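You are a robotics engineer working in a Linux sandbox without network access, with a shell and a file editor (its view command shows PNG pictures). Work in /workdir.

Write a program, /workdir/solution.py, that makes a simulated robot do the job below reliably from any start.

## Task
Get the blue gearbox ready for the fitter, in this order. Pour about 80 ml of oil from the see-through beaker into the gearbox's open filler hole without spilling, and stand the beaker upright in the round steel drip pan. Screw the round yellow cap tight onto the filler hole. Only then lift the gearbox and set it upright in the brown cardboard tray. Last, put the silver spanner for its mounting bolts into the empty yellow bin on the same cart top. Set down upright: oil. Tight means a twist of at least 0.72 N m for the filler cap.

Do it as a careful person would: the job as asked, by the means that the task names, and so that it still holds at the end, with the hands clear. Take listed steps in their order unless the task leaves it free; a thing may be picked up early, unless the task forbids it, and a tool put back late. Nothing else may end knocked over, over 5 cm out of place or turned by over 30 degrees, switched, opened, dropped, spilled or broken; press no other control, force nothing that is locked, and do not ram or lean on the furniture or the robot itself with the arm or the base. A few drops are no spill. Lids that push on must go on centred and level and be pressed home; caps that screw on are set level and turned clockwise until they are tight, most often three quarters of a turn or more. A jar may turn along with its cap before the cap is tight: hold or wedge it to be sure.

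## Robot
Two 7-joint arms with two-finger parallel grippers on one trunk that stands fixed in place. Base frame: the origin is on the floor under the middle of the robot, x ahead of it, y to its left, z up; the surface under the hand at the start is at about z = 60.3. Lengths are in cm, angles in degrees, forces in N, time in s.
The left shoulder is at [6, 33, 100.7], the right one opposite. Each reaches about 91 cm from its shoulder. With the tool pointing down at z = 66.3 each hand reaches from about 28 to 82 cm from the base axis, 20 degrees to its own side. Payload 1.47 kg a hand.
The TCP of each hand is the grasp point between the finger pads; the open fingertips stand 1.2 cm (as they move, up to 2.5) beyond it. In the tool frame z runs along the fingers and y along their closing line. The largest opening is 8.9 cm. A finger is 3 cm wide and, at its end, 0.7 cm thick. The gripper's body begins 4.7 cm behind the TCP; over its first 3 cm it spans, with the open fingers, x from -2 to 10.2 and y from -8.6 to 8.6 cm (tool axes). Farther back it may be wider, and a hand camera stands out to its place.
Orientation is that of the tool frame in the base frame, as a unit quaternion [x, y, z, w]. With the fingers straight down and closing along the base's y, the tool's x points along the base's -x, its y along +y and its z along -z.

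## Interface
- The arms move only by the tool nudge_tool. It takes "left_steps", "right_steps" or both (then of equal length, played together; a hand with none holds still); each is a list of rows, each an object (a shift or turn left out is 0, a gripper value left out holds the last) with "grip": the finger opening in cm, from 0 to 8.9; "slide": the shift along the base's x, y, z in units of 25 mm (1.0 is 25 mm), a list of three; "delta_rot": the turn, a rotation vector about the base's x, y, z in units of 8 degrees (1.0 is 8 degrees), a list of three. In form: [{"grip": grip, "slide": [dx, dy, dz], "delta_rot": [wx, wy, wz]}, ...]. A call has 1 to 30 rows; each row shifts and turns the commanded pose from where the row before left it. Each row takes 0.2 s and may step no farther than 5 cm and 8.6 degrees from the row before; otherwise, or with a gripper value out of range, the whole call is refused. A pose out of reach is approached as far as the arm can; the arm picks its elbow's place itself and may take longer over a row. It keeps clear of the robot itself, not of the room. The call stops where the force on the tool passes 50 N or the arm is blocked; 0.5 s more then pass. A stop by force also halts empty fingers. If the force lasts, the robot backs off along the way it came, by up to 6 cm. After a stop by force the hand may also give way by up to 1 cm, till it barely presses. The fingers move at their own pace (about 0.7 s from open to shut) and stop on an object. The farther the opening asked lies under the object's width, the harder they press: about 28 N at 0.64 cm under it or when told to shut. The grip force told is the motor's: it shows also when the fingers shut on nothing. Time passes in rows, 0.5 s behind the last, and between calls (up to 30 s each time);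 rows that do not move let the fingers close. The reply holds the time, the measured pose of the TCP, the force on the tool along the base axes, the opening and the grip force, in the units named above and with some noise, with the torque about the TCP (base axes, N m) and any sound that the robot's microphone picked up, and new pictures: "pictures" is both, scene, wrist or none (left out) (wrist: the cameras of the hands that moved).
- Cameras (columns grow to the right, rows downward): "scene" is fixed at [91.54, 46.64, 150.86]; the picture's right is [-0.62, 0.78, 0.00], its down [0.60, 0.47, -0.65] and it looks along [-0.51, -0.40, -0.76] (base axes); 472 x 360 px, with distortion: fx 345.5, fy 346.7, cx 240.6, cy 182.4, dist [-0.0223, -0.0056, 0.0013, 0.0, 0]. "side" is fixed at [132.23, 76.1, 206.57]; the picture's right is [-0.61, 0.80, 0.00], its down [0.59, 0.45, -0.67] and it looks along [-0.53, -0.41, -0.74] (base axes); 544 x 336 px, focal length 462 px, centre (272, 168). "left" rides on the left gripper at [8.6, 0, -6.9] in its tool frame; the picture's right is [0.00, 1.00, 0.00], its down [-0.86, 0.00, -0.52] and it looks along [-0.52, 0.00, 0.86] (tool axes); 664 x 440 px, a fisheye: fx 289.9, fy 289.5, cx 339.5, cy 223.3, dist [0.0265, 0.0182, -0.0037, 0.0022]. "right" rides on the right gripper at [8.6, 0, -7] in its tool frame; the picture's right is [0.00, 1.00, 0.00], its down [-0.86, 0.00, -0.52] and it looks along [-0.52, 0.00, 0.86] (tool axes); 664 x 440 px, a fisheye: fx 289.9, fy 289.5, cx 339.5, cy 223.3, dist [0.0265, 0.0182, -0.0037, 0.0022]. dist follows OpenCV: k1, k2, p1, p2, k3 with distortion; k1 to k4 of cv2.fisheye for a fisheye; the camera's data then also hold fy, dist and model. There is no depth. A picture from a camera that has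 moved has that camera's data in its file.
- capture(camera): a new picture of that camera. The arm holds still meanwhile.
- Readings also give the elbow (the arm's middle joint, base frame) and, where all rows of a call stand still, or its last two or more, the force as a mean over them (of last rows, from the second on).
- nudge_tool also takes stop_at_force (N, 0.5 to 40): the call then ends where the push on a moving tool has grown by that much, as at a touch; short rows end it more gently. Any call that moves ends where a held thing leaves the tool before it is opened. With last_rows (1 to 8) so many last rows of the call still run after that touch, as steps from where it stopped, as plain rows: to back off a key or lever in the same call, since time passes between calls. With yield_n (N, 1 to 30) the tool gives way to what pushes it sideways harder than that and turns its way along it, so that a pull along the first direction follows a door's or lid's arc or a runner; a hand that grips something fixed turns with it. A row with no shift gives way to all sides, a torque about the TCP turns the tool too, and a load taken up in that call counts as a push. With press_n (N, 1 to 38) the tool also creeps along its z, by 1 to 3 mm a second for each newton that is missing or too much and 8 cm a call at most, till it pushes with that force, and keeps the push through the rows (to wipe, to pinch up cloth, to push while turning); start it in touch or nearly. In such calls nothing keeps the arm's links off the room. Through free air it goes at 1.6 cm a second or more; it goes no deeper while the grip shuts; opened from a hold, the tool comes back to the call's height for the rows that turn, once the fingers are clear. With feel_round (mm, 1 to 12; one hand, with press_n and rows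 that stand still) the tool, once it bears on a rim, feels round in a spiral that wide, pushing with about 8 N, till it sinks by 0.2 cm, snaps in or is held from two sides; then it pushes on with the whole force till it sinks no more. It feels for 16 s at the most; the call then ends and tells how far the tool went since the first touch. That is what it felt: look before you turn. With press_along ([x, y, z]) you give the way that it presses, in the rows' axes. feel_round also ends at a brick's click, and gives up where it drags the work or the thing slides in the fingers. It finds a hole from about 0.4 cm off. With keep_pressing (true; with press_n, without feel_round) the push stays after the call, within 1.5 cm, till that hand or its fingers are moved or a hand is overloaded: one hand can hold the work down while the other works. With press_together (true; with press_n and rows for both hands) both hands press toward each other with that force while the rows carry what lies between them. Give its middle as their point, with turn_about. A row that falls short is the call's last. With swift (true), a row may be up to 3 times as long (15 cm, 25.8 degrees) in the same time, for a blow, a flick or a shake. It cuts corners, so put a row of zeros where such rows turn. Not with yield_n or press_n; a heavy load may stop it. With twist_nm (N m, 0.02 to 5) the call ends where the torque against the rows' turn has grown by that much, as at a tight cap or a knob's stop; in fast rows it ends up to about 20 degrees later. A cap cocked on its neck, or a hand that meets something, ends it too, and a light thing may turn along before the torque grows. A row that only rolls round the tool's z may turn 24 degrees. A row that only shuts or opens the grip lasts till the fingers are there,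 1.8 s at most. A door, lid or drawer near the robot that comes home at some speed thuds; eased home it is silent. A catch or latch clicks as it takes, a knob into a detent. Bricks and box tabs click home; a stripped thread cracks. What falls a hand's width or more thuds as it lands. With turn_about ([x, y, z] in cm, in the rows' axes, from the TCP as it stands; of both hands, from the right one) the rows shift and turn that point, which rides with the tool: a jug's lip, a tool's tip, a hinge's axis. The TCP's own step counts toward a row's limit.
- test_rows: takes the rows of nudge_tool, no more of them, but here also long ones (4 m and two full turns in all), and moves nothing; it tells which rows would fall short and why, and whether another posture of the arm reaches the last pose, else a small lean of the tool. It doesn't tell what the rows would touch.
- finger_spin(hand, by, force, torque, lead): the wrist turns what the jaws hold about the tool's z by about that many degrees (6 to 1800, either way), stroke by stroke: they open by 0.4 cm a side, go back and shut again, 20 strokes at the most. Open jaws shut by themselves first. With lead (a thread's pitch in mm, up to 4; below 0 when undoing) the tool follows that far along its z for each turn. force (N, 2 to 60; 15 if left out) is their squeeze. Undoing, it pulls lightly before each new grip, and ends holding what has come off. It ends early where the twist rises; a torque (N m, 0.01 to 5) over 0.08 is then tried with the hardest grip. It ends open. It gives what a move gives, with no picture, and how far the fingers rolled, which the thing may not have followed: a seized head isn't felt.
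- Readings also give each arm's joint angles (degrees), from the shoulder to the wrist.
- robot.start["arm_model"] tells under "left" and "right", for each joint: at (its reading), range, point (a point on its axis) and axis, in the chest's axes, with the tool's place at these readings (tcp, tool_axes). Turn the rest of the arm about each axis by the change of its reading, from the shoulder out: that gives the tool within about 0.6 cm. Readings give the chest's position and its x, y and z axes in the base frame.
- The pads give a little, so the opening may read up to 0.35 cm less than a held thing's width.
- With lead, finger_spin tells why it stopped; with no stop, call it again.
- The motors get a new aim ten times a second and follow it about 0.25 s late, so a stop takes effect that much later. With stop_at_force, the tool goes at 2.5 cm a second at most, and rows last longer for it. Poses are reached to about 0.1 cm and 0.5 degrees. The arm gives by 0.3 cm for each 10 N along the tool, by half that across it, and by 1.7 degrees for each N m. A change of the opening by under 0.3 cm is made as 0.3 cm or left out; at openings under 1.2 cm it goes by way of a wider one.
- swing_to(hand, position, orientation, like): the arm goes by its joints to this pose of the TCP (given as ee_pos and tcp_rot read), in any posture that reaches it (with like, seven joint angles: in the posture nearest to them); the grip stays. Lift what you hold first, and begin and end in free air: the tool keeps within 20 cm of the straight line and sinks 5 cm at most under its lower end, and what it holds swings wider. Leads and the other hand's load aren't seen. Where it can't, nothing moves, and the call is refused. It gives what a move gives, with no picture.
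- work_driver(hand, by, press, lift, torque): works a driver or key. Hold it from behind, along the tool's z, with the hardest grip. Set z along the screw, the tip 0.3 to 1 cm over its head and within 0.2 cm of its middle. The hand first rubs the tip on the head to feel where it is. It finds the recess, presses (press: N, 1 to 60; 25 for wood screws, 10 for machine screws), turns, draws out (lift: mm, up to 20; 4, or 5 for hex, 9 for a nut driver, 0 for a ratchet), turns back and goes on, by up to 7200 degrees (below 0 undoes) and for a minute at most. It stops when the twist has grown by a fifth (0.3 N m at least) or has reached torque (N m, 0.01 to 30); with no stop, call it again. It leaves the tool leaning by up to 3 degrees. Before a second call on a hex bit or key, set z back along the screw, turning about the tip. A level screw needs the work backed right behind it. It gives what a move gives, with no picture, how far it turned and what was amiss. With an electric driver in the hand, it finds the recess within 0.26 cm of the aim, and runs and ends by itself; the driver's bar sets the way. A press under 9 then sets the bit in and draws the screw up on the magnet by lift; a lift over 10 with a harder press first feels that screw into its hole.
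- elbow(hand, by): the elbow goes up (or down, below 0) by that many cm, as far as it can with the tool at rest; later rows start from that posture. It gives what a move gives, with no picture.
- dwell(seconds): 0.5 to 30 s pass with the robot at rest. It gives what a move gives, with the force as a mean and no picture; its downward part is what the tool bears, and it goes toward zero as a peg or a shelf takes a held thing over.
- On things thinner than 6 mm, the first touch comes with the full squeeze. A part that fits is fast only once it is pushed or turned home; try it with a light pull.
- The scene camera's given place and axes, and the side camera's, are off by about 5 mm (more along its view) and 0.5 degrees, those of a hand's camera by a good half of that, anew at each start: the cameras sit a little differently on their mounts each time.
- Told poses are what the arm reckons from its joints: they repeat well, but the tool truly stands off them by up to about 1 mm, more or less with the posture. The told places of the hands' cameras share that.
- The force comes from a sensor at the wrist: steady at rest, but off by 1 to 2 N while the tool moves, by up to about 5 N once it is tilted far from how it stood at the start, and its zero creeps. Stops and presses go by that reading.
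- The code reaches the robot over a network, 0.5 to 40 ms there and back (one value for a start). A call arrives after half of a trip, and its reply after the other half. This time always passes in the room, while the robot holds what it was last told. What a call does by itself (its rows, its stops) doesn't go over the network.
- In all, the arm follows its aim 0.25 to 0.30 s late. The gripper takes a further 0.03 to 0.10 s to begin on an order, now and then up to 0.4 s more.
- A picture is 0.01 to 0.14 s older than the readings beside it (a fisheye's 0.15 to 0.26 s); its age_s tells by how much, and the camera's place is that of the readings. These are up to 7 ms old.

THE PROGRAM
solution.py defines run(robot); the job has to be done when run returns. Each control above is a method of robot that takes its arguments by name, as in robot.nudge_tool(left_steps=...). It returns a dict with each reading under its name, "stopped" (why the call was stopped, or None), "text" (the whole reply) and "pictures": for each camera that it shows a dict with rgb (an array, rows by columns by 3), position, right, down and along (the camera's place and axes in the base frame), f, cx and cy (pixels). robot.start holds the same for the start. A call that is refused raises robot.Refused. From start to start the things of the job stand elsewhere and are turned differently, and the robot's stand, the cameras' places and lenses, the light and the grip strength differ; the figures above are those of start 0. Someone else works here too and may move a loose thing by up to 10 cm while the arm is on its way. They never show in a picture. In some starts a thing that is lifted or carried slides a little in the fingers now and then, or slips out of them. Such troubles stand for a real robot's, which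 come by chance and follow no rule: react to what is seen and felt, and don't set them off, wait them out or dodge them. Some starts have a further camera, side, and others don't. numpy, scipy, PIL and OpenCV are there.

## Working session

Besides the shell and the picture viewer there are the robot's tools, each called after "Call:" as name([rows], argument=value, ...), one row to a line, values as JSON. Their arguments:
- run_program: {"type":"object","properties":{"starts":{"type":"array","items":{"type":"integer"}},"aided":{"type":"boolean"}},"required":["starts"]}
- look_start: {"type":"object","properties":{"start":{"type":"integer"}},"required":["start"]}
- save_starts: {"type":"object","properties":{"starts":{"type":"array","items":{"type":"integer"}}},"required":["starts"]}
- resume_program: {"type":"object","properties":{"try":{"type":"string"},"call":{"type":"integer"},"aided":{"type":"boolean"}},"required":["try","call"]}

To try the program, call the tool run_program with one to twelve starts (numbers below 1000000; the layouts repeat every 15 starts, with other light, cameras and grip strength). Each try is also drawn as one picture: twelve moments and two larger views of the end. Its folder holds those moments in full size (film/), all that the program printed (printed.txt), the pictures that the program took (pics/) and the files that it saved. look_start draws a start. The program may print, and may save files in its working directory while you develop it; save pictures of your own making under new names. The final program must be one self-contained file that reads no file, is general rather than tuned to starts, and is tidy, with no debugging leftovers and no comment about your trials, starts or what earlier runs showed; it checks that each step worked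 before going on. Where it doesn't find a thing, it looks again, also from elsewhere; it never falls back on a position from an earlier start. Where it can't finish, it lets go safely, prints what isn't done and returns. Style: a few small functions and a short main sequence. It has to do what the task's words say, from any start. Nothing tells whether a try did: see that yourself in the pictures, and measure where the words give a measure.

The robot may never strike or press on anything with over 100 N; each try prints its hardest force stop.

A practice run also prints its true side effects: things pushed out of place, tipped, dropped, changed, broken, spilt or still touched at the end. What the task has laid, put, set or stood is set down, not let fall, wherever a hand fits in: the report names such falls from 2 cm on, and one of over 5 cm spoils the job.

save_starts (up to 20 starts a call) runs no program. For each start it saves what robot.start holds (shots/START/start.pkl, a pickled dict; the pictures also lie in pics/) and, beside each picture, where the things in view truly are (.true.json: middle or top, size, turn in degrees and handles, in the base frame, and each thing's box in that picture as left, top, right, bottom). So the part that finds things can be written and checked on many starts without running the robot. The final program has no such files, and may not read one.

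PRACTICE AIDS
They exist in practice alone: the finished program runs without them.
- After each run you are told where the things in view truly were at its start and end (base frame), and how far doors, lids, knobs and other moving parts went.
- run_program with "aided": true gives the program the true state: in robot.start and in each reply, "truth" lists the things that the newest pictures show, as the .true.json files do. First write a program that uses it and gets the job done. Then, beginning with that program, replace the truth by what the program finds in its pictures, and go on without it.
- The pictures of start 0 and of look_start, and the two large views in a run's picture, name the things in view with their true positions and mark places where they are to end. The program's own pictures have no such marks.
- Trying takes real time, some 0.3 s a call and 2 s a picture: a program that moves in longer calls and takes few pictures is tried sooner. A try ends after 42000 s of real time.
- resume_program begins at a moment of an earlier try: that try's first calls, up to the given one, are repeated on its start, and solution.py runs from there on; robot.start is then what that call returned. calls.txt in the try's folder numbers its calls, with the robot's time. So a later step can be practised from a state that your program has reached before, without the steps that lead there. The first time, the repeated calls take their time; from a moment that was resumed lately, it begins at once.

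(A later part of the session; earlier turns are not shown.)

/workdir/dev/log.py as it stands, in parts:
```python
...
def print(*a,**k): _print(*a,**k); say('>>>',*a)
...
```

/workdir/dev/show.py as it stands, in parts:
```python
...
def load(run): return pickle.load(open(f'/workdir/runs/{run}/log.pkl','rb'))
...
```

```bash
cd /workdir; cat src/h_carry.py src/i_spanner.py src/j_main.py
```

```text
# ---------------------------------------------------------------- the gearbox

WEIGHT = 21.5                        # N: too much for one hand, so one takes the cap and the other a shaft
OPENINGS = OPEN, 3.8                 # of the hand at the cap and of the hand at the shaft
CAP_SHARE = 0.58                     # of the weight
STAND_OFF = 3.6                      # hands come down and leave this far behind their grips
LOW, OVER_WALL, ALOFT = 2.5, 7, 19   # lifts above the cart
ELBOW_OUT = [-15, 45, 25, -25, 0, -25, 0]     # spares the shoulder
FOOTPRINT = np.concatenate([oblong(TABLE, 8.4, 5, 1.5)[:, 0], ring(BODY_RADIUS, TABLE)[:, 0],
                            stack([10.5, 12.6, 0, 0], [0, 0, 8, 11], TABLE + 3.7)])


def carrying_grasps():
    """Poses in the gearbox's axes: on the cap, on a shaft, and the cost of each pair of them."""
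    caps = aim(np.array([0, 0, CAP_TOP]), *grid(np.arange(0, 360, 10), [0, 20, 40, 55]))
    shaft, tilt, roll = grid([0, 90], [-44, -32, -18, 34, 45, 56, 66], np.arange(-48, 49, 12))
    shafts = aim(ahead(shaft, np.where(shaft, 8.6, 10.9), TABLE + 5.6), shaft + 180 * (tilt > 0), tilt, roll, (0, 0, 0.7))
    cap_hands, shaft_hands = (carried(hand_shape(width), poses) for width, poses in zip(OPENINGS, (caps, shafts)))
    apart = np.array([[cdist(a, b).min() for b in shaft_hands] for a in cap_hands])
    return caps, shafts, 3 * tight(apart - 3.5) + 0.1 * tight(clearance(shaft_hands, HOUSING + FEET_AND_BOSS))


CAP_GRASPS, SHAFT_GRASPS, CROWDING = carrying_grasps()


def footprints(places):
    return FOOTPRINT @ np.swapaxes(turn(places[..., 2]), -1, -2) + at(places, 0)[..., None, :]


def tray_room(cell, places, within=True):
    """The least distance of the gearbox from the tray's wall, seen from above."""
    return clearance(footprints(places) * [1, 1, 0] + [0, 0, TABLE], SOLIDS["tray"], cell.places["tray"], within)


def tray_spots(cell, yaw):
    """The two places in which the gearbox fits the tray, each turned the short way from this yaw."""
    yaws = yaw + wrap(cell.places["tray"][2] + np.array([0, 180]) - yaw)
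    nearer = -0.7 * np.cos(np.radians(yaws))
    return at(cell.places["tray"][:2] + (turn(yaws) @ stack(nearer - 2.1, -2.7, 0)[..., None])[:, :2, 0], yaws)


def route(cell, here, there):
    """The gearbox's stations (x, y, yaw, lift) from one place to another: low, unless they come near the tray."""
    places = np.linspace(here, there, 2 + int(max(np.hypot(*(there - here)[:2]) / 4, abs(there - here)[2] / 10)))
    lift = OVER_WALL if tray_room(cell, places, within=False).min() < 3 else LOW
    floors = FLOOR * (tray_room(cell, places) > -2)
    return np.c_[[here, *places, there], [floors[0], *[lift] * len(places), floors[-1]]]


def rehearse(arm, grasps, stations):
    """For each grasp: the cost of a route to the arm, the arm's posture above its start, and its links on the way."""
    aloft = np.linspace([0, 0, 0, ALOFT], 0, 3, endpoint=False)
    stations = np.concatenate([stations[0] + aloft, stations, stations[-1] + aloft[::-1]])
    poses = beside(grasps, stations[:, None], stations[:, 3:])
    joints, _ = arm.linkage.reach(arm.plain_posture(poses[-1]) + ELBOW_OUT, poses[-1], 20)
    cost, links = 0, []
    for pose in poses[::-1]:
        before, (joints, miss) = joints, arm.linkage.reach(joints, pose, 4)
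        links.append(arm.linkage.links(joints)[0][:, 3:7])
        cost = np.maximum(cost, 10 * tight(arm.linkage.strength(joints) - WEIGHT / 2) + 20 * miss
                          + 20 * tight(arm.linkage.leeway(joints) - 10) + 20 * tight(68 - abs(joints[:, 3] - 90))
                          + 5 * tight(172 - abs(arm.twist(pose))) + 1.5 * (joints[:, 0] / 90) ** 2
                          + 4 * tight(clearance(links[-1], ROBOT_BEAM) - 6) + (abs(joints - before).max(1) / 25) ** 2)
    return cost + (grasps[:, 4] / 60) ** 2, joints, np.stack(links, 1)


def best_grips(cell, here, there):
    """The cost of a carry, and for the hand at the cap and the one at a shaft: its grasp and its first posture."""
    stations, best = route(cell, here, there), (np.inf, None)
    hands = carried(hand_shape(OPENINGS[1]), beside(SHAFT_GRASPS[:, None], stations, stations[:, 3]))
    load = footprints(stations[1:]) + stack(0, 0, stations[1:, 3:])
    room = sum(tight(cell.room(points, skip=["gearbox"])).max(-1) for points in (hands, load)) / 2
    for upper, lower in (cell.arms, cell.arms[::-1]):
        cap_cost, cap_joints, cap_links = rehearse(upper, CAP_GRASPS, stations)
        shaft_cost, shaft_joints, shaft_links = rehearse(lower, SHAFT_GRASPS, stations)
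        cost = cap_cost[:, None] + shaft_cost + room + CROWDING
        caps, shafts = np.unravel_index(cost.argsort(None)[:300], cost.shape)
        apart = np.linalg.norm(cap_links[caps, :, :, None] - shaft_links[shafts, :, None], axis=-1).min((1, 2, 3))
        cost = cost[caps, shafts] + 10 * tight(apart - 17)
        cap, shaft = caps[cost.argmin()], shafts[cost.argmin()]
        if cost.min() < best[0]:
            best = cost.min(), {upper: (CAP_GRASPS[cap], cap_joints[cap]), lower: (SHAFT_GRASPS[shaft], shaft_joints[shaft])}
    return best


def plan_carry(cell):
    """The next place for the gearbox: in the tray or, if it has to be turned far, first on the way there."""
    here = cell.places["gearbox"]
    goals = tray_spots(cell, here[2])
    plans = [(best_grips(cell, here, goal)[0], *goal) for goal in goals]
    stages = [(at(here + way * (goal - here), goal[2] + swivel), goal)
              for goal in goals for way in (0.15, 0.4) for swivel in (-40, 0, 40)]
    for cost, *stage in sorted((best_grips(cell, stage, goal)[0], *stage) for stage, goal in stages):
        for hops in (1, 2):
            spot = here + (stage - here) / hops
            if cost + 4 * hops < min(plans)[0] and cell.room(footprints(spot), skip=["gearbox"]) > 3:
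                plans.append((cost + hops * (2 + best_grips(cell, here, spot)[0] / 3), *spot))
    plans = np.array(plans)
    return plans[cheapest(plans[:, 0] / 2, "carry the gearbox")][1:]


def plan_grips(cell, goal):
    """Swing the hands to above their grips for a carry; gives their poses just behind these."""
    here = cell.places["gearbox"]
    cost, grips = best_grips(cell, here, goal)
    require(cost < 40, "there is no room to carry the gearbox")
    for (arm, (grasp, posture)), width in zip(grips.items(), OPENINGS):
        arm.grip(width)
        arm.swing(beside(backed_off(grasp, STAND_OFF), here, ALOFT), posture)
    return {arm: backed_off(grasp, STAND_OFF) for arm, (grasp, _) in grips.items()}


class HeldGearbox:
    """The gearbox between the hand at its cap and the hand at a shaft."""

    def __init__(self, cell, grasps):
        self.cell, self.grasps = cell, grasps
        self.upper, self.lower = grasps
        self.unloaded = {arm: arm.read("force")[2] for arm in grasps}

    def station(self):
        """The gearbox's (x, y, yaw, lift), by where the hands are."""
        shaft, shaft_at_rest = complex(*(self.lower.pose - self.upper.pose)[:2]), complex(*self.grasps[self.lower][:2])
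        lift = min(arm.pose[2] - grasp[2] for arm, grasp in self.grasps.items())
        return np.r_[self.upper.pose[:2], np.angle(shaft / shaft_at_rest, deg=True), lift]

    def held(self):
        return self.upper.holds("cap") and self.lower.holds("shaft")

    def loads(self):
        return np.array([self.unloaded[arm] - arm.read("force")[2] for arm in self.grasps])

    def move(self, stations, pace, **options):
        """Move on through these stations, evening out the hands' loads; tells whether the motion was stopped."""
        stations = np.array([self.station(), *stations])
        stations[:, 2] = np.unwrap(stations[:, 2], period=360)
        excess = self.loads() - self.loads().sum() * np.array([CAP_SHARE, 1 - CAP_SHARE])
        paths = {arm: beside(grasp, stations, stations[:, 3] - np.linspace(0, 0.025 * load, len(stations)))
                 for (arm, grasp), load in zip(self.grasps.items(), excess)}
        return self.cell.play(paths, pace, **options)

    def haul(self, stations):
        """Lift the gearbox to the first of these stations and carry it to the last, making up for the arms' sag."""
        for leg in (stations[:1], stations[:1], *np.array_split(stations[1:], (len(stations) + 2) // 4)):
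            require(not self.move(leg, GENTLE), f"the carry was stopped: {self.cell.reply['stopped']}")
            require(self.held(), "the gearbox has slipped")

    def land(self):
        """Lower the gearbox until the hands bear nothing; gives its station."""
        if self.upper.holds("cap"):
            self.move([[*self.station()[:3], FLOOR + 0.5]], 0.2, stop_at_force=6)
        for _ in range(30):
            self.cell.call("dwell", seconds=0.5)
            if self.loads().max() < 2:
                break
            self.cell.play({arm: arm.path_to(raised(arm.pose, -0.04 * load))
                            for arm, load in zip(self.grasps, self.loads())}, 0.1)
        return self.station()

    def return_to(self, place):
        """Bring a lifted gearbox back to a place with whichever hands still hold it."""
        now = self.station()
        if now[3] > 1:
            self.move(route(self.cell, now[:3], at(place, now[2] + wrap(place[2] - now[2])))[1:-1], GENTLE)
            self.land()


def carry_gearbox(cell, goal):
    """Carry the gearbox to a place with both hands; if that fails on the way, back to where it stood."""
    grasps = approach(cell, "gearbox", lambda c: plan_grips(c, goal), (10, 4, 0))
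    here = cell.places["gearbox"]
    grasps = {arm: backed_off(pose, -STAND_OFF) for arm, pose in grasps.items()}
    cell.go({arm: beside(grasp, here) for arm, grasp in grasps.items()}, 0.2, stop_at_force=8)
    cell.call("dwell", seconds=0.5)
    gearbox = HeldGearbox(cell, grasps)
    cell.call("nudge_tool", left_steps=[{"grip": 0}], right_steps=[{"grip": 0}])
    try:
        require(gearbox.held(), "the hands have missed the gearbox")
        gearbox.haul(route(cell, here, goal)[1:-1])
        if tray_room(cell, goal) > 0:
            require(in_place(cell, "tray", [arm.look() for arm in grasps]), "the tray has moved")
        require(gearbox.land()[3] < FLOOR + 1, "something is in the way of the gearbox")
    except Failed:
        gearbox.return_to(here)
        raise
    finally:
        cell.places["gearbox"] = gearbox.station()[:3]
        cell.call("nudge_tool", **{f"{arm.name}_steps": [{"grip": width}] for arm, width in zip(grasps, OPENINGS)})
        cell.play({arm: np.array([arm.pose, backed_off(arm.pose, STAND_OFF)]) for arm in grasps}, 0.2)
        cell.play({arm: np.array([arm.pose, raised(arm.pose, ALOFT)]) for arm in grasps}, GENTLE)


def pack_gearbox(cell):
    for _ in range(4):
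        if tray_room(cell, cell.places["gearbox"]) > -0.3:
            del cell.looks["gearbox"], cell.looks["tray"]
            return
        goal = plan_carry(cell)
        carry_gearbox(cell, goal)
        views = [arm.look() for arm in cell.arms]
        relocate(cell, "gearbox", views)
        if tray_room(cell, goal) > 0:
            relocate(cell, "tray", views)
        for arm in cell.arms:
            arm.park()
    raise Failed("the gearbox does not get into the tray")


# ---------------------------------------------------------------- the spanner

OVER_BIN = 15.5                      # the lift at which the spanner passes over the bin's wall
SPANNER_LIES = [(0, SPANNER_ON_EDGE)] + [(lean, spanner_looks(lean)) for lean in (0, -23, 23, -34, 34)]
CART_QUARTERS = stack(*grid([40, 66], [28, 2]), 0)


def look_down(arm, spot):
    """Two views of a spot from above."""
    yaws, views = arm.bearing(spot) + np.arange(-120, 121, 15)[:, None], []
    pairs = aim(at(spot, TABLE + 32) + ahead(yaws + [-31, 31], -11.7), yaws, 28)
    for viewpoint in pairs[(arm.strain(pairs) + abs(arm.twist(pairs)) / 100).max(1).argmin()]:
        arm.travel(viewpoint)
        arm.grip(OPEN)
        views.append(arm.look())
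    return views


def find_spanner(cell):
    """Find the spanner, at its last place or elsewhere; gives its lean, for it may have fallen against a wall."""
    for spot in (cell.places["spanner"], cell.places["bin"], *CART_QUARTERS):
        if spot is None:
            continue
        views = look_down(cell.left, spot)
        fits = [(*find(views, looks, *around(spot, 16), FLOOR / 2), lean, looks) for lean, looks in SPANNER_LIES]
        place, sureness, lean, looks = max(fits, key=lambda fit: fit[1] - fit[3].sure)
        if sureness > looks.sure:
            cell.looks["spanner"], cell.places["spanner"] = looks, place
            return lean
    raise Failed("the spanner is out of sight")


def spanner_cost(cell, poses, shape=hand_shape(4)):
    return tight(cell.room(carried(shape, poses), skip=["spanner"])) + cell.left.strain(poses)


def plan_spanner(cell, lean):
    """The cost of moving the spanner, the left hand's pose in its axes, and the pose for laying it in the bin."""
    ends, plans = stack(*grid([-SPANNER_END, SPANNER_END], [-1.6, 1.6], [0])), []
    for flip, tilt in zip(*grid([0, 180], [0, 12])):
        corner = (-1.5 if tilt else 0, 0, fingertip(4))
        grasp = aim(np.array([0, 0, spanner_middle(lean)]), flip, tilt + (-lean if flip else lean), 0, corner)
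        x, y, yaw, roll = grid(np.arange(-4, 4.1), np.arange(-4, 4.1, 2), np.arange(0, 360, 15), [-24, -12, 0, 12, 24])
        pick = beside(grasp, cell.places["spanner"])
        drops = beside(aim(stack(x, y, TABLE + FLOOR), yaw, tilt, roll, corner), cell.places["bin"])
        cost = (spanner_cost(cell, pick) + tilt / 12 + abs(roll) / 40
                + spanner_cost(cell, drops, np.concatenate([hand_shape(4), ends @ frame(0, tilt) + corner]))
                + abs(cell.left.twist(drops) - cell.left.twist(pick)) / 150)
        plans.append((cost.min(), grasp, drops[cost.argmin()]))
    return min(plans, key=lambda plan: plan[0])


def move_spanner(cell, lean):
    def plan(cell):
        cost, grasp, _ = plan_spanner(cell, lean)
        require(cost < 20, "there is no room to move the spanner")
        return {arm: grasp}

    arm = cell.left
    approach(cell, "spanner", plan, heights=(10, 4, 1))
    drop = plan_spanner(cell, lean)[2]
    arm.touch_down(1.6)
    arm.go(raised(arm.pose, 0.1), 0.1)
    try:
        arm.take_up("spanner")
        arm.go(raised(arm.pose, drop[2] + OVER_BIN - arm.pose[2]))
        arm.go(raised(drop, OVER_BIN))
        require(in_place(cell, "bin", [arm.look()], slack=2), "the bin has moved")
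        require(arm.holds("spanner"), "the spanner has slipped out")
        arm.set_down(drop, 3, clear=OVER_BIN, force=6)
    finally:
        if not arm.holds("spanner"):
            cell.places["spanner"] = at(arm.pose, 0)


def way_into_the_open(cell):
    """The shift that takes the spanner clear of other things and toward the cart's middle."""
    place, shifts = cell.places["spanner"], ahead(np.arange(0, 360, 15), 10)
    points = at(place, TABLE) + ahead(place[2], np.linspace(-SPANNER_END, SPANNER_END, 5)) + shifts[:, None]
    off_middle = np.linalg.norm(place[:2] + shifts[:, :2] - (48, 10), axis=1)
    return shifts[(10 * tight(cell.room(points, skip=["spanner"])) + off_middle / 10).argmin()]


def drag_spanner(cell, lean, shift):
    """Slide the spanner along under the fingertips."""
    def plan(cell):
        yaw, tilt = grid(np.arange(0, 360, 15), [-20, 20, 34])
        spot = stack(-SPANNER_END / 2 * np.sign(lean), 0, (TABLE + spanner_middle(lean)) / 2 + 0.6)
        presses = aim(spot, yaw, tilt, 0, stack(-1.5 * np.sign(tilt), 0, fingertip(0)))
        poses = beside(presses, cell.places["spanner"])
        cost = spanner_cost(cell, poses) + spanner_cost(cell, shifted(poses, shift))
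        return {arm: presses[cheapest(cost / 2, "reach the spanner")]}

    arm = cell.left
    approach(cell, "spanner", plan, heights=(10, 3))
    arm.grip(0)
    require(arm.touch_down(4.5), "the fingers do not meet the spanner")
    cell.play({arm: arm.path_to(shifted(arm.pose, shift))}, 0.2, press_n=6, press_along=[0, 0, -1])
    cell.places["spanner"] = at(arm.pose, 0)


def stow_spanner(cell):
    for _ in range(4):
        lean = find_spanner(cell)
        middle = at(cell.places["spanner"], TABLE)
        inside = clearance(middle[None], SOLIDS["bin"], cell.places["bin"]) < 0
        if inside and not lean:
            return
        cell.left.grip(4)
        if plan_spanner(cell, lean)[0] < 8:
            move_spanner(cell, lean)
        else:
            drag_spanner(cell, lean, at(cell.places["bin"], TABLE) - middle if inside else way_into_the_open(cell))
    raise Failed("the spanner does not get into the bin")


# ---------------------------------------------------------------- the job

STEPS = [("set up the cameras", calibrate_cameras, ["gearbox", "beaker", "pan", "bin", "tray"]),
         ("pour the oil and stand the beaker in the pan", pour_oil, ["gearbox", "beaker", "pan"]),
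         ("screw the cap on", fit_cap, ["gearbox", "cap"]),
         ("tighten the cap", tighten_cap, ["gearbox"]),
         ("set the gearbox in the tray", pack_gearbox, ["gearbox", "tray"]),
         ("put the spanner into the bin", stow_spanner, ["bin"])]


def get_clear(cell):
    """Put back what the hands hold and move them out of the way."""
    for action in (Arm.let_go, Arm.rise, Arm.park):
        for arm in cell.arms:
            action(arm)


def attempt(cell, what, step, needed=()):
    """Get clear, look afresh for the needed things and do a step; where that fails, begin again."""
    for _ in range(8):
        try:
            get_clear(cell)
            if needed:
                survey(cell, needed)
            step(cell)
            return True
        except Failed as failure:
            print(f"Could not {what}: {failure}")
    return False


def run(robot):
    cell, steps = Cell(robot), list(STEPS)
    while steps and attempt(cell, *steps[0]):
        steps.pop(0)
    attempt(cell, "get the hands clear", get_clear)
    print("Not done: " + "; ".join(what for what, _, _ in steps) if steps else "The job is done.")
```

```bash
cd /workdir; cat dev/log.py dev/x6.py dev/x6b.py dev/x7.py dev/lg.sh dev/ed.py dev/show.py; ls runs | tail -40
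```

```text
import pickle, time, sys, traceback
np.set_printoptions(precision=2,suppress=True,linewidth=200)
_F=open('log.txt','w')
def say(*a): _F.write(' '.join(map(str,a))+'\n'); _F.flush()
_print=print
def print(*a,**k): _print(*a,**k); say('>>>',*a)
LOG=[]; TRUTH={}; RAW={}; CALLS=[0]
TN={'worm gearbox':'gearbox','filler cap':'cap','oil beaker':'beaker','cleaning pan':'pan','kit tray':'tray','parts bin':'bin','spanner':'spanner'}
def _truth(r):
    for t in r.get('truth') or []:
        if 'top' in t: t=dict(t,centre=t['top'],name={'wash beaker':'cleaning pan'}.get(t['name'],t['name']))
        if 'centre' in t and t['name'] in TN:
            n=TN[t['name']]; c=np.array(t['centre'][:2]); RAW[n]=t
            if n=='gearbox': c=c-turn(t['yaw'])[:2,:2]@[2.1,2.7]
            p=np.r_[c,t['yaw']+90*(n=='bin')]
            if n in TRUTH and np.hypot(*(p-TRUTH[n])[:2])>.5 and n not in HELD: say('   TRUTH',n,TRUTH[n],'->',p,'z',t['centre'][2])
            TRUTH[n]=p
HELD={'beaker','cap'}
def _who(k=2):
    return '/'.join(f.name for f in traceback.extract_stack()[:-k] if f.name not in ('<module>','run','attempt','<genexpr>','<dictcomp>','<lambda>','<listcomp>','_w','_run','main','go','follow','play') and 'solution' in f.filename)
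def _look(self):
    self.cell.call("dwell", seconds=0.5)
    r=self.cell.robot.capture(camera=self.name); CALLS[0]+=1; _truth(r)
    v=View(r["pictures"][self.name], self.mount); v.idx=len(LOG)
    LOG.append(dict(pic=r["pictures"][self.name],hand=self.name,pose=self.pose,mount=self.mount,truth=dict(TRUTH),raw=dict(RAW),who=_who(),call=CALLS[0],places=dict(self.cell.places),width=self.read('gripper_width')))
    return v
Arm.look=_look
def _err(name,p):
    t=TRUTH.get(name)
    if t is None: return p
    e=p-t; per=LOOKS[name].period; e[2]=(e[2]+per/2)%per-per/2 if per else 0
    return f'err {e}'
_find,_refine=find,refine; _depth=[0]
def _nm(l): return 'gearbox' if l is CAPPED_GEARBOX else next((n for n,x in LOOKS.items() if x is l),'spanner')
def find(views,looks,low,high,lift=0.0):
    name=_nm(looks); t=time.process_time()
    fits=sorted([(*_refine(views,looks,p,lift),sc) for p,sc in search(views,looks,low,high,lift)],key=lambda f:-f[1]-f[2]); p,s=fits[0][0],fits[0][1]+fits[0][2]
    say(f'  FIND {name} {_who(1)} v{views[-1].idx} z{LOG[views[-1].idx]["pose"][2]:.0f} {_err(name,p)} sure {s:.2f} next {fits[1][1]+fits[1][2]:.2f} ({time.process_time()-t:.1f}s)'); return p,s
def refine(views,looks,*a):
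    p,s=_refine(views,looks,*a); name=_nm(looks)
    say(f'  REFINE {name} {_who(1)} v{views[-1].idx} z{LOG[views[-1].idx]["pose"][2]:.0f} {_err(name,p)} share {s:.2f}')
    return p,s
_call=Cell.call
def call(self,tool,**k):
    t0=time.time(); _call(self,tool,**k); CALLS[0]+=1
    if tool=='dwell' and k['seconds']<1 and 'haul' not in _who(): return
    r=self.reply; s=f"#{CALLS[0]} t{r['clock']:.0f} r{time.time()-t0:.0f} {_who()} {tool if tool!='nudge_tool' else ''}"
    for a in self.arms:
        if f'{a.name}_steps' in k or k.get('hand')==a.name or tool=='dwell':
            s+=f" | {a.name[0].upper()}{len(k.get(a.name+'_steps',''))} {np.round(a.pose,1).tolist()} F{r[a.name+'_force']} T{r[a.name+'_torque']} w{r[a.name+'_gripper_width']} g{r[a.name+'_grasp_force']} q{np.round(a.read('joint angles')).astype(int).tolist()}"
    say(s.replace(', ',' '))
    tail=r['text'].split('chest axes')[-1].split('\n')[1:]
    if tail or r['stopped']: say('   NOTE',r['stopped'],'|',' '.join(tail)[:500])
Cell.call=call
def _spy(name):
    f=globals()[name]
    def _w(*a,**k):
        o=f(*a,**k); say('  ',name.upper(),{x.name:p for x,p in o.items()} if isinstance(o,dict) else o); return o
    globals()[name]=_w
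for _n in ('plan_pour','plan_carry','plan_grips','plan_tightening','find_held_cap','plan_spanner','find_spanner'): _spy(_n)
_measure=HeldBeaker.measure
def measure(self):
    v=_measure(self); say('   MEASURE %.1f'%v,'rim',self.rim@frame(0,45).T,'pitch %.1f'%(self.tilt-45),'true',RAW.get('beaker',{}).get('tilt')); return v
HeldBeaker.measure=measure
_cheapest=cheapest
def cheapest(c,w): say(f'   cost {c.min():.1f} {w}'); return _cheapest(c,w)
_run=run
def run(robot):
    t0=time.time()
    try: (globals().get('trial') or _run)(robot)
    except Exception: print(traceback.format_exc()[-700:])
    pickle.dump(LOG,open('log.pkl','wb')); print('real',round(time.time()-t0),'calls',CALLS[0],'pics',len(LOG))

_fo=fit_outline
def fit_outline(*a,**k):
    o=_fo(*a,**k); w=_who(1)
    if 'refine' not in w and 'find' not in w.split('/'): say('  FIT',w,o)
    return o
_go=Arm.go; DROPS=[0]
def go(self,pose,pace=1.0):
    if _who(1).endswith('move_spanner') and DROPS[0]<1 and self.holds("spanner") and np.hypot(*(pose-self.pose)[:2])>8:
        DROPS[0]+=1; rng=np.random.default_rng(int(abs(self.pose[0])*1000))
        path=self.path_to(pose); b=self.cell.places['bin']
        gap=np.array([clearance(at(p,TABLE)[None],SOLIDS['bin'],b) for p in path])
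        k=abs(gap-rng.uniform(-3,6)).argmin()
        _go(self,path[max(k,1)]); self.grip(2); say('DROP at gap',gap[k]); raise Failed('dropped')
    _go(self,pose,pace)
Arm.go=go
_spy('way_into_the_open')
_drag=drag_spanner
def drag_spanner(c,lean,shift): print('drag',lean,shift,RAW['spanner']['centre'],RAW['spanner']['yaw'],RAW['spanner']['tilt']); _drag(c,lean,shift)
_fs=find_spanner
def find_spanner(c):
    try: return _fs(c)
    finally: t=RAW['spanner']; print(' at',t['centre'],t['yaw'],t['tilt'])
STEPS=STEPS[-1:]
_go=Arm.go; DROPS=[0]
def go(self,pose,pace=1.0):
    if _who(1).endswith('move_spanner') and DROPS[0]<1 and self.holds("spanner") and np.hypot(*(pose-self.pose)[:2])>8:
        DROPS[0]+=1; rng=np.random.default_rng(int(abs(self.pose[0])*1000))
        path=self.path_to(pose); b=self.cell.places['bin']
        gap=np.array([clearance(at(p,TABLE)[None],SOLIDS['bin'],b) for p in path])
        k=abs(gap-rng.uniform(-3,6)).argmin()
        _go(self,path[max(k,1)]); self.grip(2); say('DROP at gap',gap[k]); raise Failed('dropped')
    _go(self,pose,pace)
Arm.go=go
_spy('way_into_the_open')
_drag=drag_spanner
def drag_spanner(c,lean,shift): print('drag',lean,shift,RAW['spanner']['centre'],RAW['spanner']['yaw'],RAW['spanner']['tilt']); _drag(c,lean,shift)
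_fs=find_spanner
def find_spanner(c):
    try: return _fs(c)
    finally: t=RAW['spanner']; print(' at',t['centre'],t['yaw'],t['tilt'])
_haul=HeldGearbox.haul; GB=[0]
def haul(self,stations):
    if GB[0] or stations[0][3]<5: return _haul(self,stations)
    GB[0]=1; rng=np.random.default_rng(int(abs(self.upper.pose[0])*1000))
    k=int(rng.integers(1,max(len(stations)-1,2))); arm=self.upper if rng.random()<.7 else self.lower
    for leg in (stations[:1],stations[:1],stations[1:k]):
        if len(leg): self.move(leg,GENTLE)
    print('LOSE','cap' if arm is self.upper else 'shaft',k,'of',len(stations),'tray gap %.1f'%tray_room(self.cell,self.station()[:3],False))
    arm.grip(OPEN if arm is self.upper else 5); [a.look() for a in self.grasps]; print('  then',RAW['gearbox'])
    raise Failed('lost')
HeldGearbox.haul=haul
_land=HeldGearbox.land
def land(self):
    o=_land(self); [a.look() for a in self.grasps]; print('  landed',o,RAW['gearbox']['centre'],RAW['gearbox']['tilt']); return o
HeldGearbox.land=land
STEPS=[s for s in STEPS if s[1] is not pour_oil]
#!/bin/bash
# usage: lg.sh 021_start1 pattern [before] [after] [width]
grep -v "NOTE None | stops so far: [0-9]* *$" /workdir/runs/$1/log.txt | sed -e 's/trial\///' -e 's/pack_gearbox\/carry_gearbox\//pg\//' | grep -E -B${3:-0} -A${4:-0} "$2" | cut -c1-${5:-330}
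def sub(f,a,b):
    s=open('/workdir/src/'+f).read(); assert s.count(a)==1,(f,a,s.count(a)); open('/workdir/src/'+f,'w').write(s.replace(a,b))
import sys,pickle; sys.path.insert(0,'/workdir')
from solution import *
def load(run): return pickle.load(open(f'/workdir/runs/{run}/log.pkl','rb'))
def view(L,i): return View(L[i]['pic'],L[i]['mount'])
def draw(L,i,outlines,scale=1.5):
    v=view(L,i); im=cv2.resize(np.ascontiguousarray(L[i]['pic']['rgb'][...,::-1]),None,fx=scale,fy=scale,interpolation=cv2.INTER_CUBIC)
    for k,o in enumerate(outlines):
        for p in v.pixels(o[:,0]): cv2.circle(im,tuple(int(x) for x in (p+.5)*scale),1,[(0,0,255),(255,0,0),(0,160,0)][k%3],-1)
    return im
def put(looks,p,lift=0): return np.concatenate(looks.outlines)@turn(p[2]).T+[at(p,lift),np.zeros(3)]
025_start6
025_start7
025_start8
025_start9
026_start1
026_start12
026_start14
026_start15
026_start2
026_start21
026_start24
026_start25
026_start26
026_start4
026_start5
026_start7
027_start30
027_start31
027_start32
027_start33
027_start34
027_start35
027_start36
027_start37
027_start38
027_start39
027_start40
027_start41
028_start42
028_start43
028_start44
028_start46
028_start47
028_start48
028_start49
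028_start50
028_start52
028_start53
028_start54
028_start55
```

```bash
cd /workdir; for r in runs/02[78]_start*; do echo "== $r"; grep -E "FIND spanner .*relocate" $r/log.txt | sed -e 's/stow_spanner\///' | cut -c1-150 | head -5; done
```

```text
== runs/027_start30
  FIND spanner move_spanner/approach/relocate/find v89 z86 err [-0.09  0.02  0.32] sure 2.07 next 1.30 (0.2s)
== runs/027_start31
  FIND spanner move_spanner/approach/relocate/find v79 z86 err [0.09 0.09 0.04] sure 2.11 next 1.33 (0.2s)
  FIND spanner move_spanner/approach/relocate/find v82 z86 err [ 0.14  0.11 -0.12] sure 1.55 next 1.21 (0.2s)
  FIND spanner move_spanner/approach/relocate/find v83 z86 err [ 0.12  0.03 -0.03] sure 2.08 next 1.13 (0.2s)
== runs/027_start32
  FIND spanner move_spanner/approach/relocate/find v77 z86 err [-0.19 -0.07  0.27] sure 1.99 next 1.17 (0.2s)
== runs/027_start33
  FIND spanner move_spanner/approach/relocate/find v77 z86 err [ 0.3  -0.03 -0.36] sure 1.81 next 1.25 (0.2s)
  FIND spanner move_spanner/approach/relocate/find v87 z86 err [ 0.43 -0.08  0.28] sure 1.79 next 1.19 (0.2s)
== runs/027_start34
  FIND spanner move_spanner/approach/relocate/find v77 z86 err [-0.01  0.12 -0.53] sure 1.51 next 1.19 (0.2s)
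== runs/027_start35
  FIND spanner move_spanner/approach/relocate/find v87 z86 err [ 0.05  0.01 -0.03] sure 1.94 next 1.45 (0.2s)
== runs/027_start36
  FIND spanner move_spanner/approach/relocate/find v97 z86 err [0.1  0.03 0.46] sure 1.96 next 1.11 (0.2s)
== runs/027_start37
  FIND spanner move_spanner/approach/relocate/find v91 z86 err [ 0.23  0.02 -0.13] sure 1.86 next 1.34 (0.2s)
  FIND spanner move_spanner/approach/relocate/find v95 z86 err [-0.09 -0.03 -0.14] sure 1.93 next 1.14 (0.2s)
  FIND spanner move_spanner/approach/relocate/find v96 z86 err [-0.15  0.02 -0.27] sure 1.95 next 1.50 (0.3s)
== runs/027_start38
  FIND spanner move_spanner/approach/relocate/find v83 z86 err [-0.15 -0.01  0.27] sure 1.96 next 1.28 (0.2s)
== runs/027_start39
  FIND spanner move_spanner/approach/relocate/find v77 z86 err [-0.08 -0.05 -0.5 ] sure 2.01 next 1.38 (0.2s)
== runs/027_start40
  FIND spanner move_spanner/approach/relocate/find v122 z86 err [-0.03 -0.1  -0.45] sure 2.01 next 1.40 (0.2s)
  FIND spanner move_spanner/approach/relocate/find v125 z86 err [-0.07 -0.05 -0.04] sure 2.15 next 1.22 (0.2s)
  FIND spanner move_spanner/approach/relocate/find v126 z86 err [-0.06 -0.02  0.  ] sure 2.15 next 1.20 (0.2s)
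  FIND spanner drag_spanner/approach/relocate/find v136 z86 err [0.02 0.09 0.44] sure 1.97 next 1.15 (0.2s)
  FIND spanner move_spanner/approach/relocate/find v141 z86 err [-0.07 -0.06  0.26] sure 2.05 next 1.17 (0.2s)
== runs/027_start41
  FIND spanner move_spanner/approach/relocate/find v77 z86 err [ 0.03 -0.05 -0.02] sure 2.02 next 1.20 (0.3s)
== runs/028_start42
  FIND spanner move_spanner/approach/relocate/find v92 z86 err [ 0.04 -0.09  0.35] sure 2.39 next 1.27 (0.3s)
  FIND spanner move_spanner/approach/relocate/find v102 z86 err [ 0.05 -0.13 -0.27] sure 2.39 next 1.26 (0.3s)
== runs/028_start43
  FIND spanner move_spanner/approach/relocate/find v80 z86 err [-0.16 -0.07 -0.02] sure 2.47 next 1.54 (0.2s)
== runs/028_start44
== runs/028_start46
  FIND spanner move_spanner/approach/relocate/find v80 z86 err [-0.1   0.19  0.08] sure 1.38 next 0.70 (0.2s)
  FIND spanner move_spanner/approach/relocate/find v87 z86 err [-0.08  0.19  0.08] sure 1.39 next 0.68 (0.3s)
  FIND spanner move_spanner/approach/relocate/find v94 z86 err [-0.08  0.18  0.05] sure 1.42 next 0.69 (0.2s)
  FIND spanner move_spanner/approach/relocate/find v101 z86 err [-0.07  0.18  0.04] sure 1.38 next 0.71 (0.2s)
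  FIND spanner move_spanner/approach/relocate/find v108 z86 err [-0.09  0.2   0.02] sure 1.37 next 0.66 (0.2s)
== runs/028_start47
== runs/028_start48
  FIND spanner move_spanner/approach/relocate/find v89 z86 err [ 0.04  0.09 -0.6 ] sure 1.97 next 1.22 (0.2s)
== runs/028_start49
  FIND spanner move_spanner/approach/relocate/find v84 z86 err [-0.01  0.07 -0.5 ] sure 2.39 next 1.41 (0.2s)
  FIND spanner drag_spanner/drag_spanner/approach/relocate/find v94 z86 err [ 0.02  0.14 -0.28] sure 2.01 next 1.30 (0.2s)
  FIND spanner move_spanner/approach/relocate/find v99 z86 err [-0.04  0.06  0.24] sure 2.50 next 1.55 (0.3s)
  FIND spanner move_spanner/approach/relocate/find v109 z86 err [-0.09  0.03  0.5 ] sure 2.42 next 1.52 (0.2s)
== runs/028_start50
== runs/028_start52
== runs/028_start53
  FIND spanner move_spanner/approach/relocate/find v80 z86 err [ 0.01 -0.02  0.4 ] sure 2.29 next 1.27 (0.2s)
  FIND spanner move_spanner/approach/relocate/find v90 z86 err [ 0.06 -0.04 -0.27] sure 2.54 next 1.25 (0.2s)
== runs/028_start54
== runs/028_start55
  FIND spanner move_spanner/approach/relocate/find v80 z86 err [ 0.02 -0.01 -0.29] sure 2.18 next 1.34 (0.2s)
```

```bash
cd /workdir; dev/lg.sh 028_start54 ">>>" 4 2 420 | head -90
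```

```text
  FIT calibrate_cameras/fit_outline (array([46.05, -4.03,  0.65, -1.07,  0.22, -1.31, -1.4 ,  0.06]), array([0.9 , 0.11, 0.12, 0.19, 0.18], dtype=float32))
  FIT calibrate_cameras/fit_outline (array([46.3 , -3.93,  0.55, -0.22,  0.23, -0.11, -1.22,  0.08]), array([0.94, 0.18, 0.1 , 0.2 , 0.27], dtype=float32))
  FIT calibrate_cameras/fit_outline (array([46.34, -3.97,  0.57,  0.59,  0.35,  1.46, -1.34,  0.04]), array([0.82, 0.15, 0.11, 0.15, 0.27], dtype=float32))
  FIT calibrate_cameras/fit_outline (array([46.34, -3.95,  0.47,  1.07,  0.56,  2.44, -1.05,  0.03]), array([0.79, 0.17, 0.16, 0.13, 0.27], dtype=float32))
>>> Could not set up the cameras: the left camera's views of the gearbox do not agree
#32 t66 r10 survey/swing swing_to | L0 [47.0 26.9 95.0 -0.2 -0.0 0.1] F[-0.2 0.1 0.0] T[-0.01 -0.04 0.0] w8.88 g0.0 q[8 -9 1 130 0 59 8]
#33 t68 r6 survey/swing swing_to | R0 [47.0 -19.1 95.0 0.0 -0.2 -0.1] F[-0.5 -0.1 -0.3] T[0.02 -0.07 0.0] w8.88 g0.0 q[16 -6 3 126 0 60 18]
--
#235 t409 r2 pg/haul/move  | L5 [31.6 -8.7 73.4 3.3 33.9 0.2] F[1.7 0.3 -13.0] T[-0.03 0.11 0.11] w1.8 g27.8 q[91 49 -14 100 138 -37 -60] | R5 [42.8 -8.1 79.5 163.4 40.0 -0.2] F[-0.5 -0.7 -1.2] T[0.13 0.08 -0.09] w0.2 g3.3 q[-24 50 56 104 -12 74 -127]
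   NOTE stopped in row 5 (right hand): the held thing left the tool; the commanded pose is now the measured one | stopped in row 5 (right hand): the held thing left the tool; the commanded pose is now the measured one
#236 t410 r1 pg/haul/move  | L1 [31.5 -8.8 73.4 3.9 33.5 0.2] F[-2.1 -0.5 -9.8] T[0.08 0.16 0.09] w1.8 g28.2 q[90 49 -13 99 139 -37 -61] | R1 [42.8 -8.1 79.8 164.0 39.9 -0.3] F[-0.2 -0.8 -0.8] T[0.12 0.07 -0.1] w0.0 g21.6 q[-24 50 56 104 -12 75 -127]
#237 t416 r9 pg/haul/move  | L26 [56.0 -4.2 73.2 -59.9 33.7 -0.2] F[-3.4 2.2 -8.9] T[0.02 0.01 -0.11] w1.8 g27.6 q[78 54 -49 108 106 41 -99] | R26 [61.8 -14.0 80.1 101.0 39.9 -0.3] F[-0.8 -0.9 -0.8] T[0.12 -0.08 -0.19] w0.0 g22.0 q[-33 51 48 99 6 47 -101]
>>> LOSE cap 8 of 11 tray gap -4.9
#238 t417 r2 pg/haul/grip  | R1 [61.8 -14.0 80.1 101.0 39.9 -0.3] F[-0.8 -1.1 -0.7] T[0.13 -0.07 -0.19] w8.88 g0.1 q[-33 51 48 99 6 47 -101]
#239 t418 r1 pg/haul/_look dwell | L0 [56.0 -4.2 73.2 -59.9 33.7 -0.2] F[-3.2 2.5 -8.9] T[-0.08 0.19 -0.3] w1.8 g27.8 q[78 54 -49 108 106 41 -99] | R0 [61.8 -14.0 80.1 101.0 39.9 -0.3] F[-0.8 -1.0 -0.8] T[0.13 -0.08 -0.19] w8.88 g0.1 q[-33 51 48 99 6 47 -101]
   TRUTH gearbox [  43.01   -8.16 -176.  ] -> [ 60.98 -13.33 119.  ] z 69.7
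   TRUTH tray [ 67.3 -14.9 -87. ] -> [ 78.  -19.3 -94. ] z 60.7
#241 t419 r1 pg/haul/_look dwell | L0 [56.0 -4.2 73.2 -59.9 33.7 -0.2] F[-3.6 2.7 -8.6] T[-0.08 0.21 -0.34] w1.8 g28.2 q[78 54 -49 108 106 41 -99] | R0 [61.8 -14.0 80.1 101.0 39.9 -0.3] F[-0.9 -1.0 -0.9] T[0.14 -0.08 -0.2] w8.88 g0.0 q[-33 51 48 99 6 47 -101]
>>>   then {'name': 'worm gearbox', 'centre': [57.6, -12.8, 69.7], 'size': [21.0, 16.6, 11.8], 'yaw': 119.0, 'tilt': 22, 'foot_top_z': [60.3, 79.1]}
#243 t425 r8 pg/return_to/move  | L26 [31.5 -9.0 73.4 3.6 34.0 -0.1] F[-0.1 -1.3 -11.0] T[0.01 0.13 -0.23] w1.8 g27.8 q[88 48 -9 100 134 -38 -56] | R26 [42.8 -8.2 80.5 163.9 40.1 -0.1] F[-0.5 -1.2 -0.1] T[0.16 -0.03 -0.14] w8.88 g0.0 q[-24 49 56 104 -11 76 -127]
#245 t427 r1 pg/return_to/land/land  | L2 [31.4 -9.0 73.1 3.5 34.0 -0.2] F[-3.6 -0.9 -8.3] T[-0.05 0.06 -0.12] w1.8 g27.7 q[88 49 -9 100 133 -38 -56] | R2 [42.8 -8.2 80.5 163.9 40.1 -0.1] F[-0.5 -1.2 -0.4] T[0.16 -0.01 -0.14] w8.88 g0.1 q[-24 49 56 104 -11 76 -127]
--
#273 t455 r1 pg/return_to/land/land  | L2 [31.5 -8.9 68.1 3.7 34.4 -0.1] F[-3.9 -1.3 -8.1] T[0.1 -0.32 -0.14] w1.8 g28.0 q[91 57 -12 97 134 -34 -52] | R2 [42.8 -8.2 80.7 163.9 40.1 -0.1] F[-0.1 -0.8 -0.6] T[0.12 0.06 -0.1] w8.88 g0.1 q[-24 49 56 104 -11 76 -127]
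#275 t457 r1 pg/return_to/land/land  | L2 [31.4 -9.0 68.0 4.0 34.5 -0.0] F[-3.6 0.0 -3.4] T[0.15 -0.1 -0.26] w1.8 g27.3 q[91 57 -12 97 134 -34 -52] | R2 [42.8 -8.2 80.7 163.9 40.1 -0.1] F[-0.1 -0.7 -0.5] T[0.11 0.06 -0.09] w8.88 g0.0 q[-24 49 56 104 -11 76 -127]
#277 t459 r1 pg/return_to/land/land  | L1 [31.5 -9.0 68.0 4.2 34.2 -0.1] F[-4.2 0.6 -0.8] T[-0.03 0.12 -0.11] w1.8 g28.0 q[90 57 -12 96 134 -34 -52] | R1 [42.8 -8.2 80.7 163.9 40.1 -0.1] F[-0.1 -0.8 -0.7] T[0.12 0.07 -0.09] w8.88 g0.1 q[-24 49 56 104 -11 76 -127]
   TRUTH gearbox [ 60.98 -13.33 119.  ] -> [  42.21   -8.36 -176.  ] z 66.2
>>>   landed [  42.81   -8.15 -175.55    1.55] [40.3, -11.2, 66.2] 0
#283 t464 r5 pack_gearbox/carry_gearbox  | L1 [31.6 -9.0 68.1 4.1 34.3 -0.1] F[0.2 -0.4 -0.2] T[0.03 -0.03 0.05] w3.76 g0.1 q[90 57 -12 96 134 -35 -52] | R1 [42.8 -8.2 80.7 163.9 40.1 -0.1] F[-0.1 -0.7 -0.5] T[0.1 0.05 -0.08] w8.88 g0.0 q[-24 49 56 104 -11 76 -127]
#284 t466 r5 pack_gearbox/carry_gearbox  | L7 [29.5 -9.0 70.4 4.0 33.8 0.2] F[0.0 -0.1 0.0] T[0.01 -0.04 0.02] w3.76 g0.1 q[91 53 -10 99 134 -38 -53] | R7 [45.1 -8.8 83.5 163.9 40.1 -0.1] F[-0.8 -0.7 -0.5] T[0.1 -0.03 -0.11] w8.88 g0.2 q[-24 49 56 98 -10 82 -128]
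#285 t468 r5 pack_gearbox/carry_gearbox  | L13 [29.6 -9.0 81.2 4.0 33.8 0.2] F[-0.1 0.2 -0.3] T[-0.04 -0.04 0.01] w3.76 g0.1 q[89 39 -9 100 140 -46 -65] | R13 [45.0 -8.8 96.1 163.9 40.0 -0.1] F[-0.2 -0.9 -0.5] T[0.13 0.03 -0.11] w8.88 g0.1 q[-27 40 63 90 -3 96 -125]
>>> Could not set the gearbox in the tray: lost
#286 t469 r2 get_clear/let_go/grip  | L1 [29.6 -9.0 81.2 4.0 33.8 0.2] F[-0.1 -0.1 -0.2] T[-0.01 -0.04 0.03] w6.28 g0.1 q[89 39 -9 100 140 -46 -65]
#287 t469 r2 get_clear/rise  | L2 [29.6 -9.0 81.2 4.0 33.8 0.2] F[0.0 0.0 -0.2] T[-0.01 -0.03 0.02] w6.28 g0.0 q[89 39 -9 100 140 -46 -65]
>>> Could not set the gearbox in the tray: the left arm fell short of its aim
#288 t470 r2 get_clear/let_go/grip  | L1 [29.6 -9.0 81.2 4.0 33.8 0.2] F[0.1 -0.1 -0.2] T[0.0 -0.02 0.03] w8.76 g0.1 q[89 39 -9 100 140 -46 -65]
#289 t471 r2 get_clear/rise  | L2 [29.6 -9.0 81.2 4.0 33.8 0.2] F[-0.1 -0.1 -0.1] T[0.0 -0.05 0.03] w8.76 g0.0 q[89 39 -9 100 140 -46 -65]
>>> Could not set the gearbox in the tray: the left arm fell short of its aim
#290 t472 r1 get_clear/rise  | L2 [29.6 -9.0 81.2 4.0 33.8 0.2] F[0.1 0.0 0.0] T[-0.02 -0.01 0.03] w8.76 g0.0 q[89 39 -9 100 140 -46 -65]
>>> Could not set the gearbox in the tray: the left arm fell short of its aim
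#291 t473 r2 get_clear/rise  | L2 [29.6 -9.0 81.2 4.0 33.8 0.2] F[-0.1 -0.1 0.0] T[0.0 -0.04 0.02] w8.76 g0.1 q[89 39 -9 100 140 -46 -65]
>>> Could not set the gearbox in the tray: the left arm fell short of its aim
#292 t473 r2 get_clear/rise  | L2 [29.6 -9.0 81.2 4.0 33.8 0.2] F[0.0 -0.1 -0.1] T[0.0 -0.04 0.02] w8.76 g0.0 q[89 39 -9 100 140 -46 -65]
>>> Could not set the gearbox in the tray: the left arm fell short of its aim
#293 t474 r1 get_clear/rise  | L2 [29.6 -9.0 81.2 4.0 33.8 0.2] F[0.0 -0.1 -0.1] T[-0.01 -0.04 0.02] w8.76 g0.2 q[89 39 -9 100 140 -46 -65]
>>> Could not set the gearbox in the tray: the left arm fell short of its aim
#294 t475 r2 get_clear/rise  | L2 [29.6 -9.0 81.2 4.0 33.8 0.2] F[0.0 0.0 -0.2] T[-0.02 -0.04 0.02] w8.76 g0.1 q[89 39 -9 100 140 -46 -65]
>>> Could not set the gearbox in the tray: the left arm fell short of its aim
#295 t476 r1 get_clear/rise  | L2 [29.6 -9.0 81.2 4.0 33.8 0.2] F[0.2 0.0 -0.1] T[-0.02 -0.01 0.02] w8.76 g0.2 q[89 39 -9 100 140 -46 -65]
>>> Could not get the hands clear: the left arm fell short of its aim
#296 t476 r2 get_clear/rise  | L2 [29.6 -9.0 81.2 4.0 33.8 0.2] F[0.1 -0.1 -0.1] T[0.0 -0.01 0.03] w8.76 g0.0 q[89 39 -9 100 140 -46 -65]
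>>> Could not get the hands clear: the left arm fell short of its aim
#297 t477 r1 get_clear/rise  | L2 [29.6 -9.0 81.2 4.0 33.8 0.2] F[0.1 -0.1 -0.1] T[0.0 -0.02 0.03] w8.76 g0.2 q[89 39 -9 100 140 -46 -65]
>>> Could not get the hands clear: the left arm fell short of its aim
#298 t478 r2 get_clear/rise  | L2 [29.6 -9.0 81.2 4.0 33.8 0.2] F[0.0 -0.2 -0.1] T[0.01 -0.03 0.03] w8.76 g0.1 q[89 39 -9 100 140 -46 -65]
>>> Could not get the hands clear: the left arm fell short of its aim
#299 t479 r1 get_clear/rise  | L2 [29.6 -9.0 81.2 4.0 33.8 0.2] F[0.1 -0.1 -0.2] T[-0.01 -0.03 0.03] w8.76 g0.0 q[89 39 -9 100 140 -46 -65]
>>> Could not get the hands clear: the left arm fell short of its aim
#300 t479 r2 get_clear/rise  | L2 [29.6 -9.0 81.2 4.0 33.8 0.2] F[0.0 0.0 -0.1] T[-0.02 -0.04 0.01] w8.76 g0.1 q[89 39 -9 100 140 -46 -65]
>>> Could not get the hands clear: the left arm fell short of its aim
#301 t480 r1 get_clear/rise  | L2 [29.6 -9.0 81.2 4.0 33.8 0.2] F[0.0 -0.1 0.0] T[0.0 -0.03 0.03] w8.76 g0.0 q[89 39 -9 100 140 -46 -65]
>>> Could not get the hands clear: the left arm fell short of its aim
#302 t481 r2 get_clear/rise  | L2 [29.6 -9.0 81.2 4.0 33.8 0.2] F[0.2 0.0 -0.1] T[-0.01 -0.01 0.03] w8.76 g0.1 q[89 39 -9 100 140 -46 -65]
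>>> Could not get the hands clear: the left arm fell short of its aim
>>> Not done: set the gearbox in the tray; put the spanner into the bin
>>> real 1486 calls 302 pics 65
```

```bash
cd /workdir; grep -E -A2 "^#(22[0-9]|23[0-4]|285|287) " runs/028_start54/log.txt | cut -c1-420 | grep -v "REFINE" | head -70; python3 -c "
import pickle
s=pickle.load(open('shots/0/start.pkl','rb')); print(s['arm_model']['left']['range'])"
```

```text
#221 t395 r7 pack_gearbox/carry_gearbox/approach  | L9 [29.6 -9.1 73.4 4.5 33.9 -0.1] F[0.1 -0.5 0.1] T[0.05 -0.01 0.05] w3.76 g0.0 q[93 49 -14 99 141 -38 -59] | R9 [45.1 -8.7 79.3 164.3 40.1 0.1] F[-0.3 -0.6 -0.6] T[0.1 0.05 -0.08] w8.88 g0.0 q[-22 53 54 98 -13 78 -128]
#226 t400 r5 pack_gearbox/carry_gearbox/approach  | L6 [29.6 -9.0 69.4 4.1 33.9 -0.2] F[-0.1 -0.3 0.0] T[0.02 -0.04 0.05] w3.76 g0.1 q[94 55 -15 98 139 -35 -55] | R6 [45.0 -8.7 75.2 164.3 40.1 0.1] F[-0.4 -0.6 -0.6] T[0.09 0.03 -0.09] w8.88 g0.1 q[-20 57 51 98 -15 74 -129]
#231 t403 r2 pack_gearbox/carry_gearbox/approach  | L2 [29.6 -8.9 69.4 3.7 33.9 -0.0] F[0.0 -0.1 0.1] T[0.01 -0.03 0.03] w3.76 g0.1 q[94 54 -15 99 139 -34 -55] | R2 [45.2 -8.8 75.3 163.6 40.1 -0.0] F[-0.2 -0.8 -0.5] T[0.11 0.04 -0.1] w8.88 g0.0 q[-20 57 51 98 -15 74 -129]
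#232 t405 r5 pack_gearbox/carry_gearbox  | L7 [31.5 -8.9 66.5 3.5 34.1 0.2] F[-0.1 -0.1 0.0] T[0.0 -0.06 0.02] w3.76 g0.0 q[92 60 -15 95 137 -33 -54] | R7 [42.7 -8.1 72.4 163.6 40.1 0.1] F[0.1 -0.5 -0.7] T[0.09 0.09 -0.06] w8.88 g0.0 q[-20 58 50 103 -16 68 -128]
#234 t408 r3 pack_gearbox/carry_gearbox  | L1 [31.5 -8.8 66.5 3.8 34.6 0.0] F[-1.6 1.5 1.4] T[0.13 -0.13 0.06] w1.8 g27.5 q[93 60 -15 95 137 -32 -53] | R1 [42.8 -8.1 72.5 163.8 40.1 0.2] F[0.3 -0.5 -0.5] T[0.1 0.09 -0.07] w6.36 g27.2 q[-20 58 50 103 -16 68 -128]
#235 t409 r2 pack_gearbox/carry_gearbox/haul/move  | L5 [31.6 -8.7 73.4 3.3 33.9 0.2] F[1.7 0.3 -13.0] T[-0.03 0.11 0.11] w1.8 g27.8 q[91 49 -14 100 138 -37 -60] | R5 [42.8 -8.1 79.5 163.4 40.0 -0.2] F[-0.5 -0.7 -1.2] T[0.13 0.08 -0.09] w0.2 g3.3 q[-24 50 56 104 -12 74 -127]
   NOTE stopped in row 5 (right hand): the held thing left the tool; the commanded pose is now the measured one | stopped in row 5 (right hand): the held thing left the tool; the commanded pose is now the measured one
--
#285 t468 r5 pack_gearbox/carry_gearbox  | L13 [29.6 -9.0 81.2 4.0 33.8 0.2] F[-0.1 0.2 -0.3] T[-0.04 -0.04 0.01] w3.76 g0.1 q[89 39 -9 100 140 -46 -65] | R13 [45.0 -8.8 96.1 163.9 40.0 -0.1] F[-0.2 -0.9 -0.5] T[0.13 0.03 -0.11] w8.88 g0.1 q[-27 40 63 90 -3 96 -125]
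>>> Could not set the gearbox in the tray: lost
#286 t469 r2 get_clear/let_go/grip  | L1 [29.6 -9.0 81.2 4.0 33.8 0.2] F[-0.1 -0.1 -0.2] T[-0.01 -0.04 0.03] w6.28 g0.1 q[89 39 -9 100 140 -46 -65]
#287 t469 r2 get_clear/rise  | L2 [29.6 -9.0 81.2 4.0 33.8 0.2] F[0.0 0.0 -0.2] T[-0.01 -0.03 0.02] w6.28 g0.0 q[89 39 -9 100 140 -46 -65]
>>> Could not set the gearbox in the tray: the left arm fell short of its aim
#288 t470 r2 get_clear/let_go/grip  | L1 [29.6 -9.0 81.2 4.0 33.8 0.2] F[0.1 -0.1 -0.2] T[0.0 -0.02 0.03] w8.76 g0.1 q[89 39 -9 100 140 -46 -65]
[[-175.0, 175.0], [-116.0, 118.0], [-175.0, 175.0], [-3.0, 181.0], [-175.0, 175.0], [-95.0, 178.0], [-175.0, 175.0]]
```

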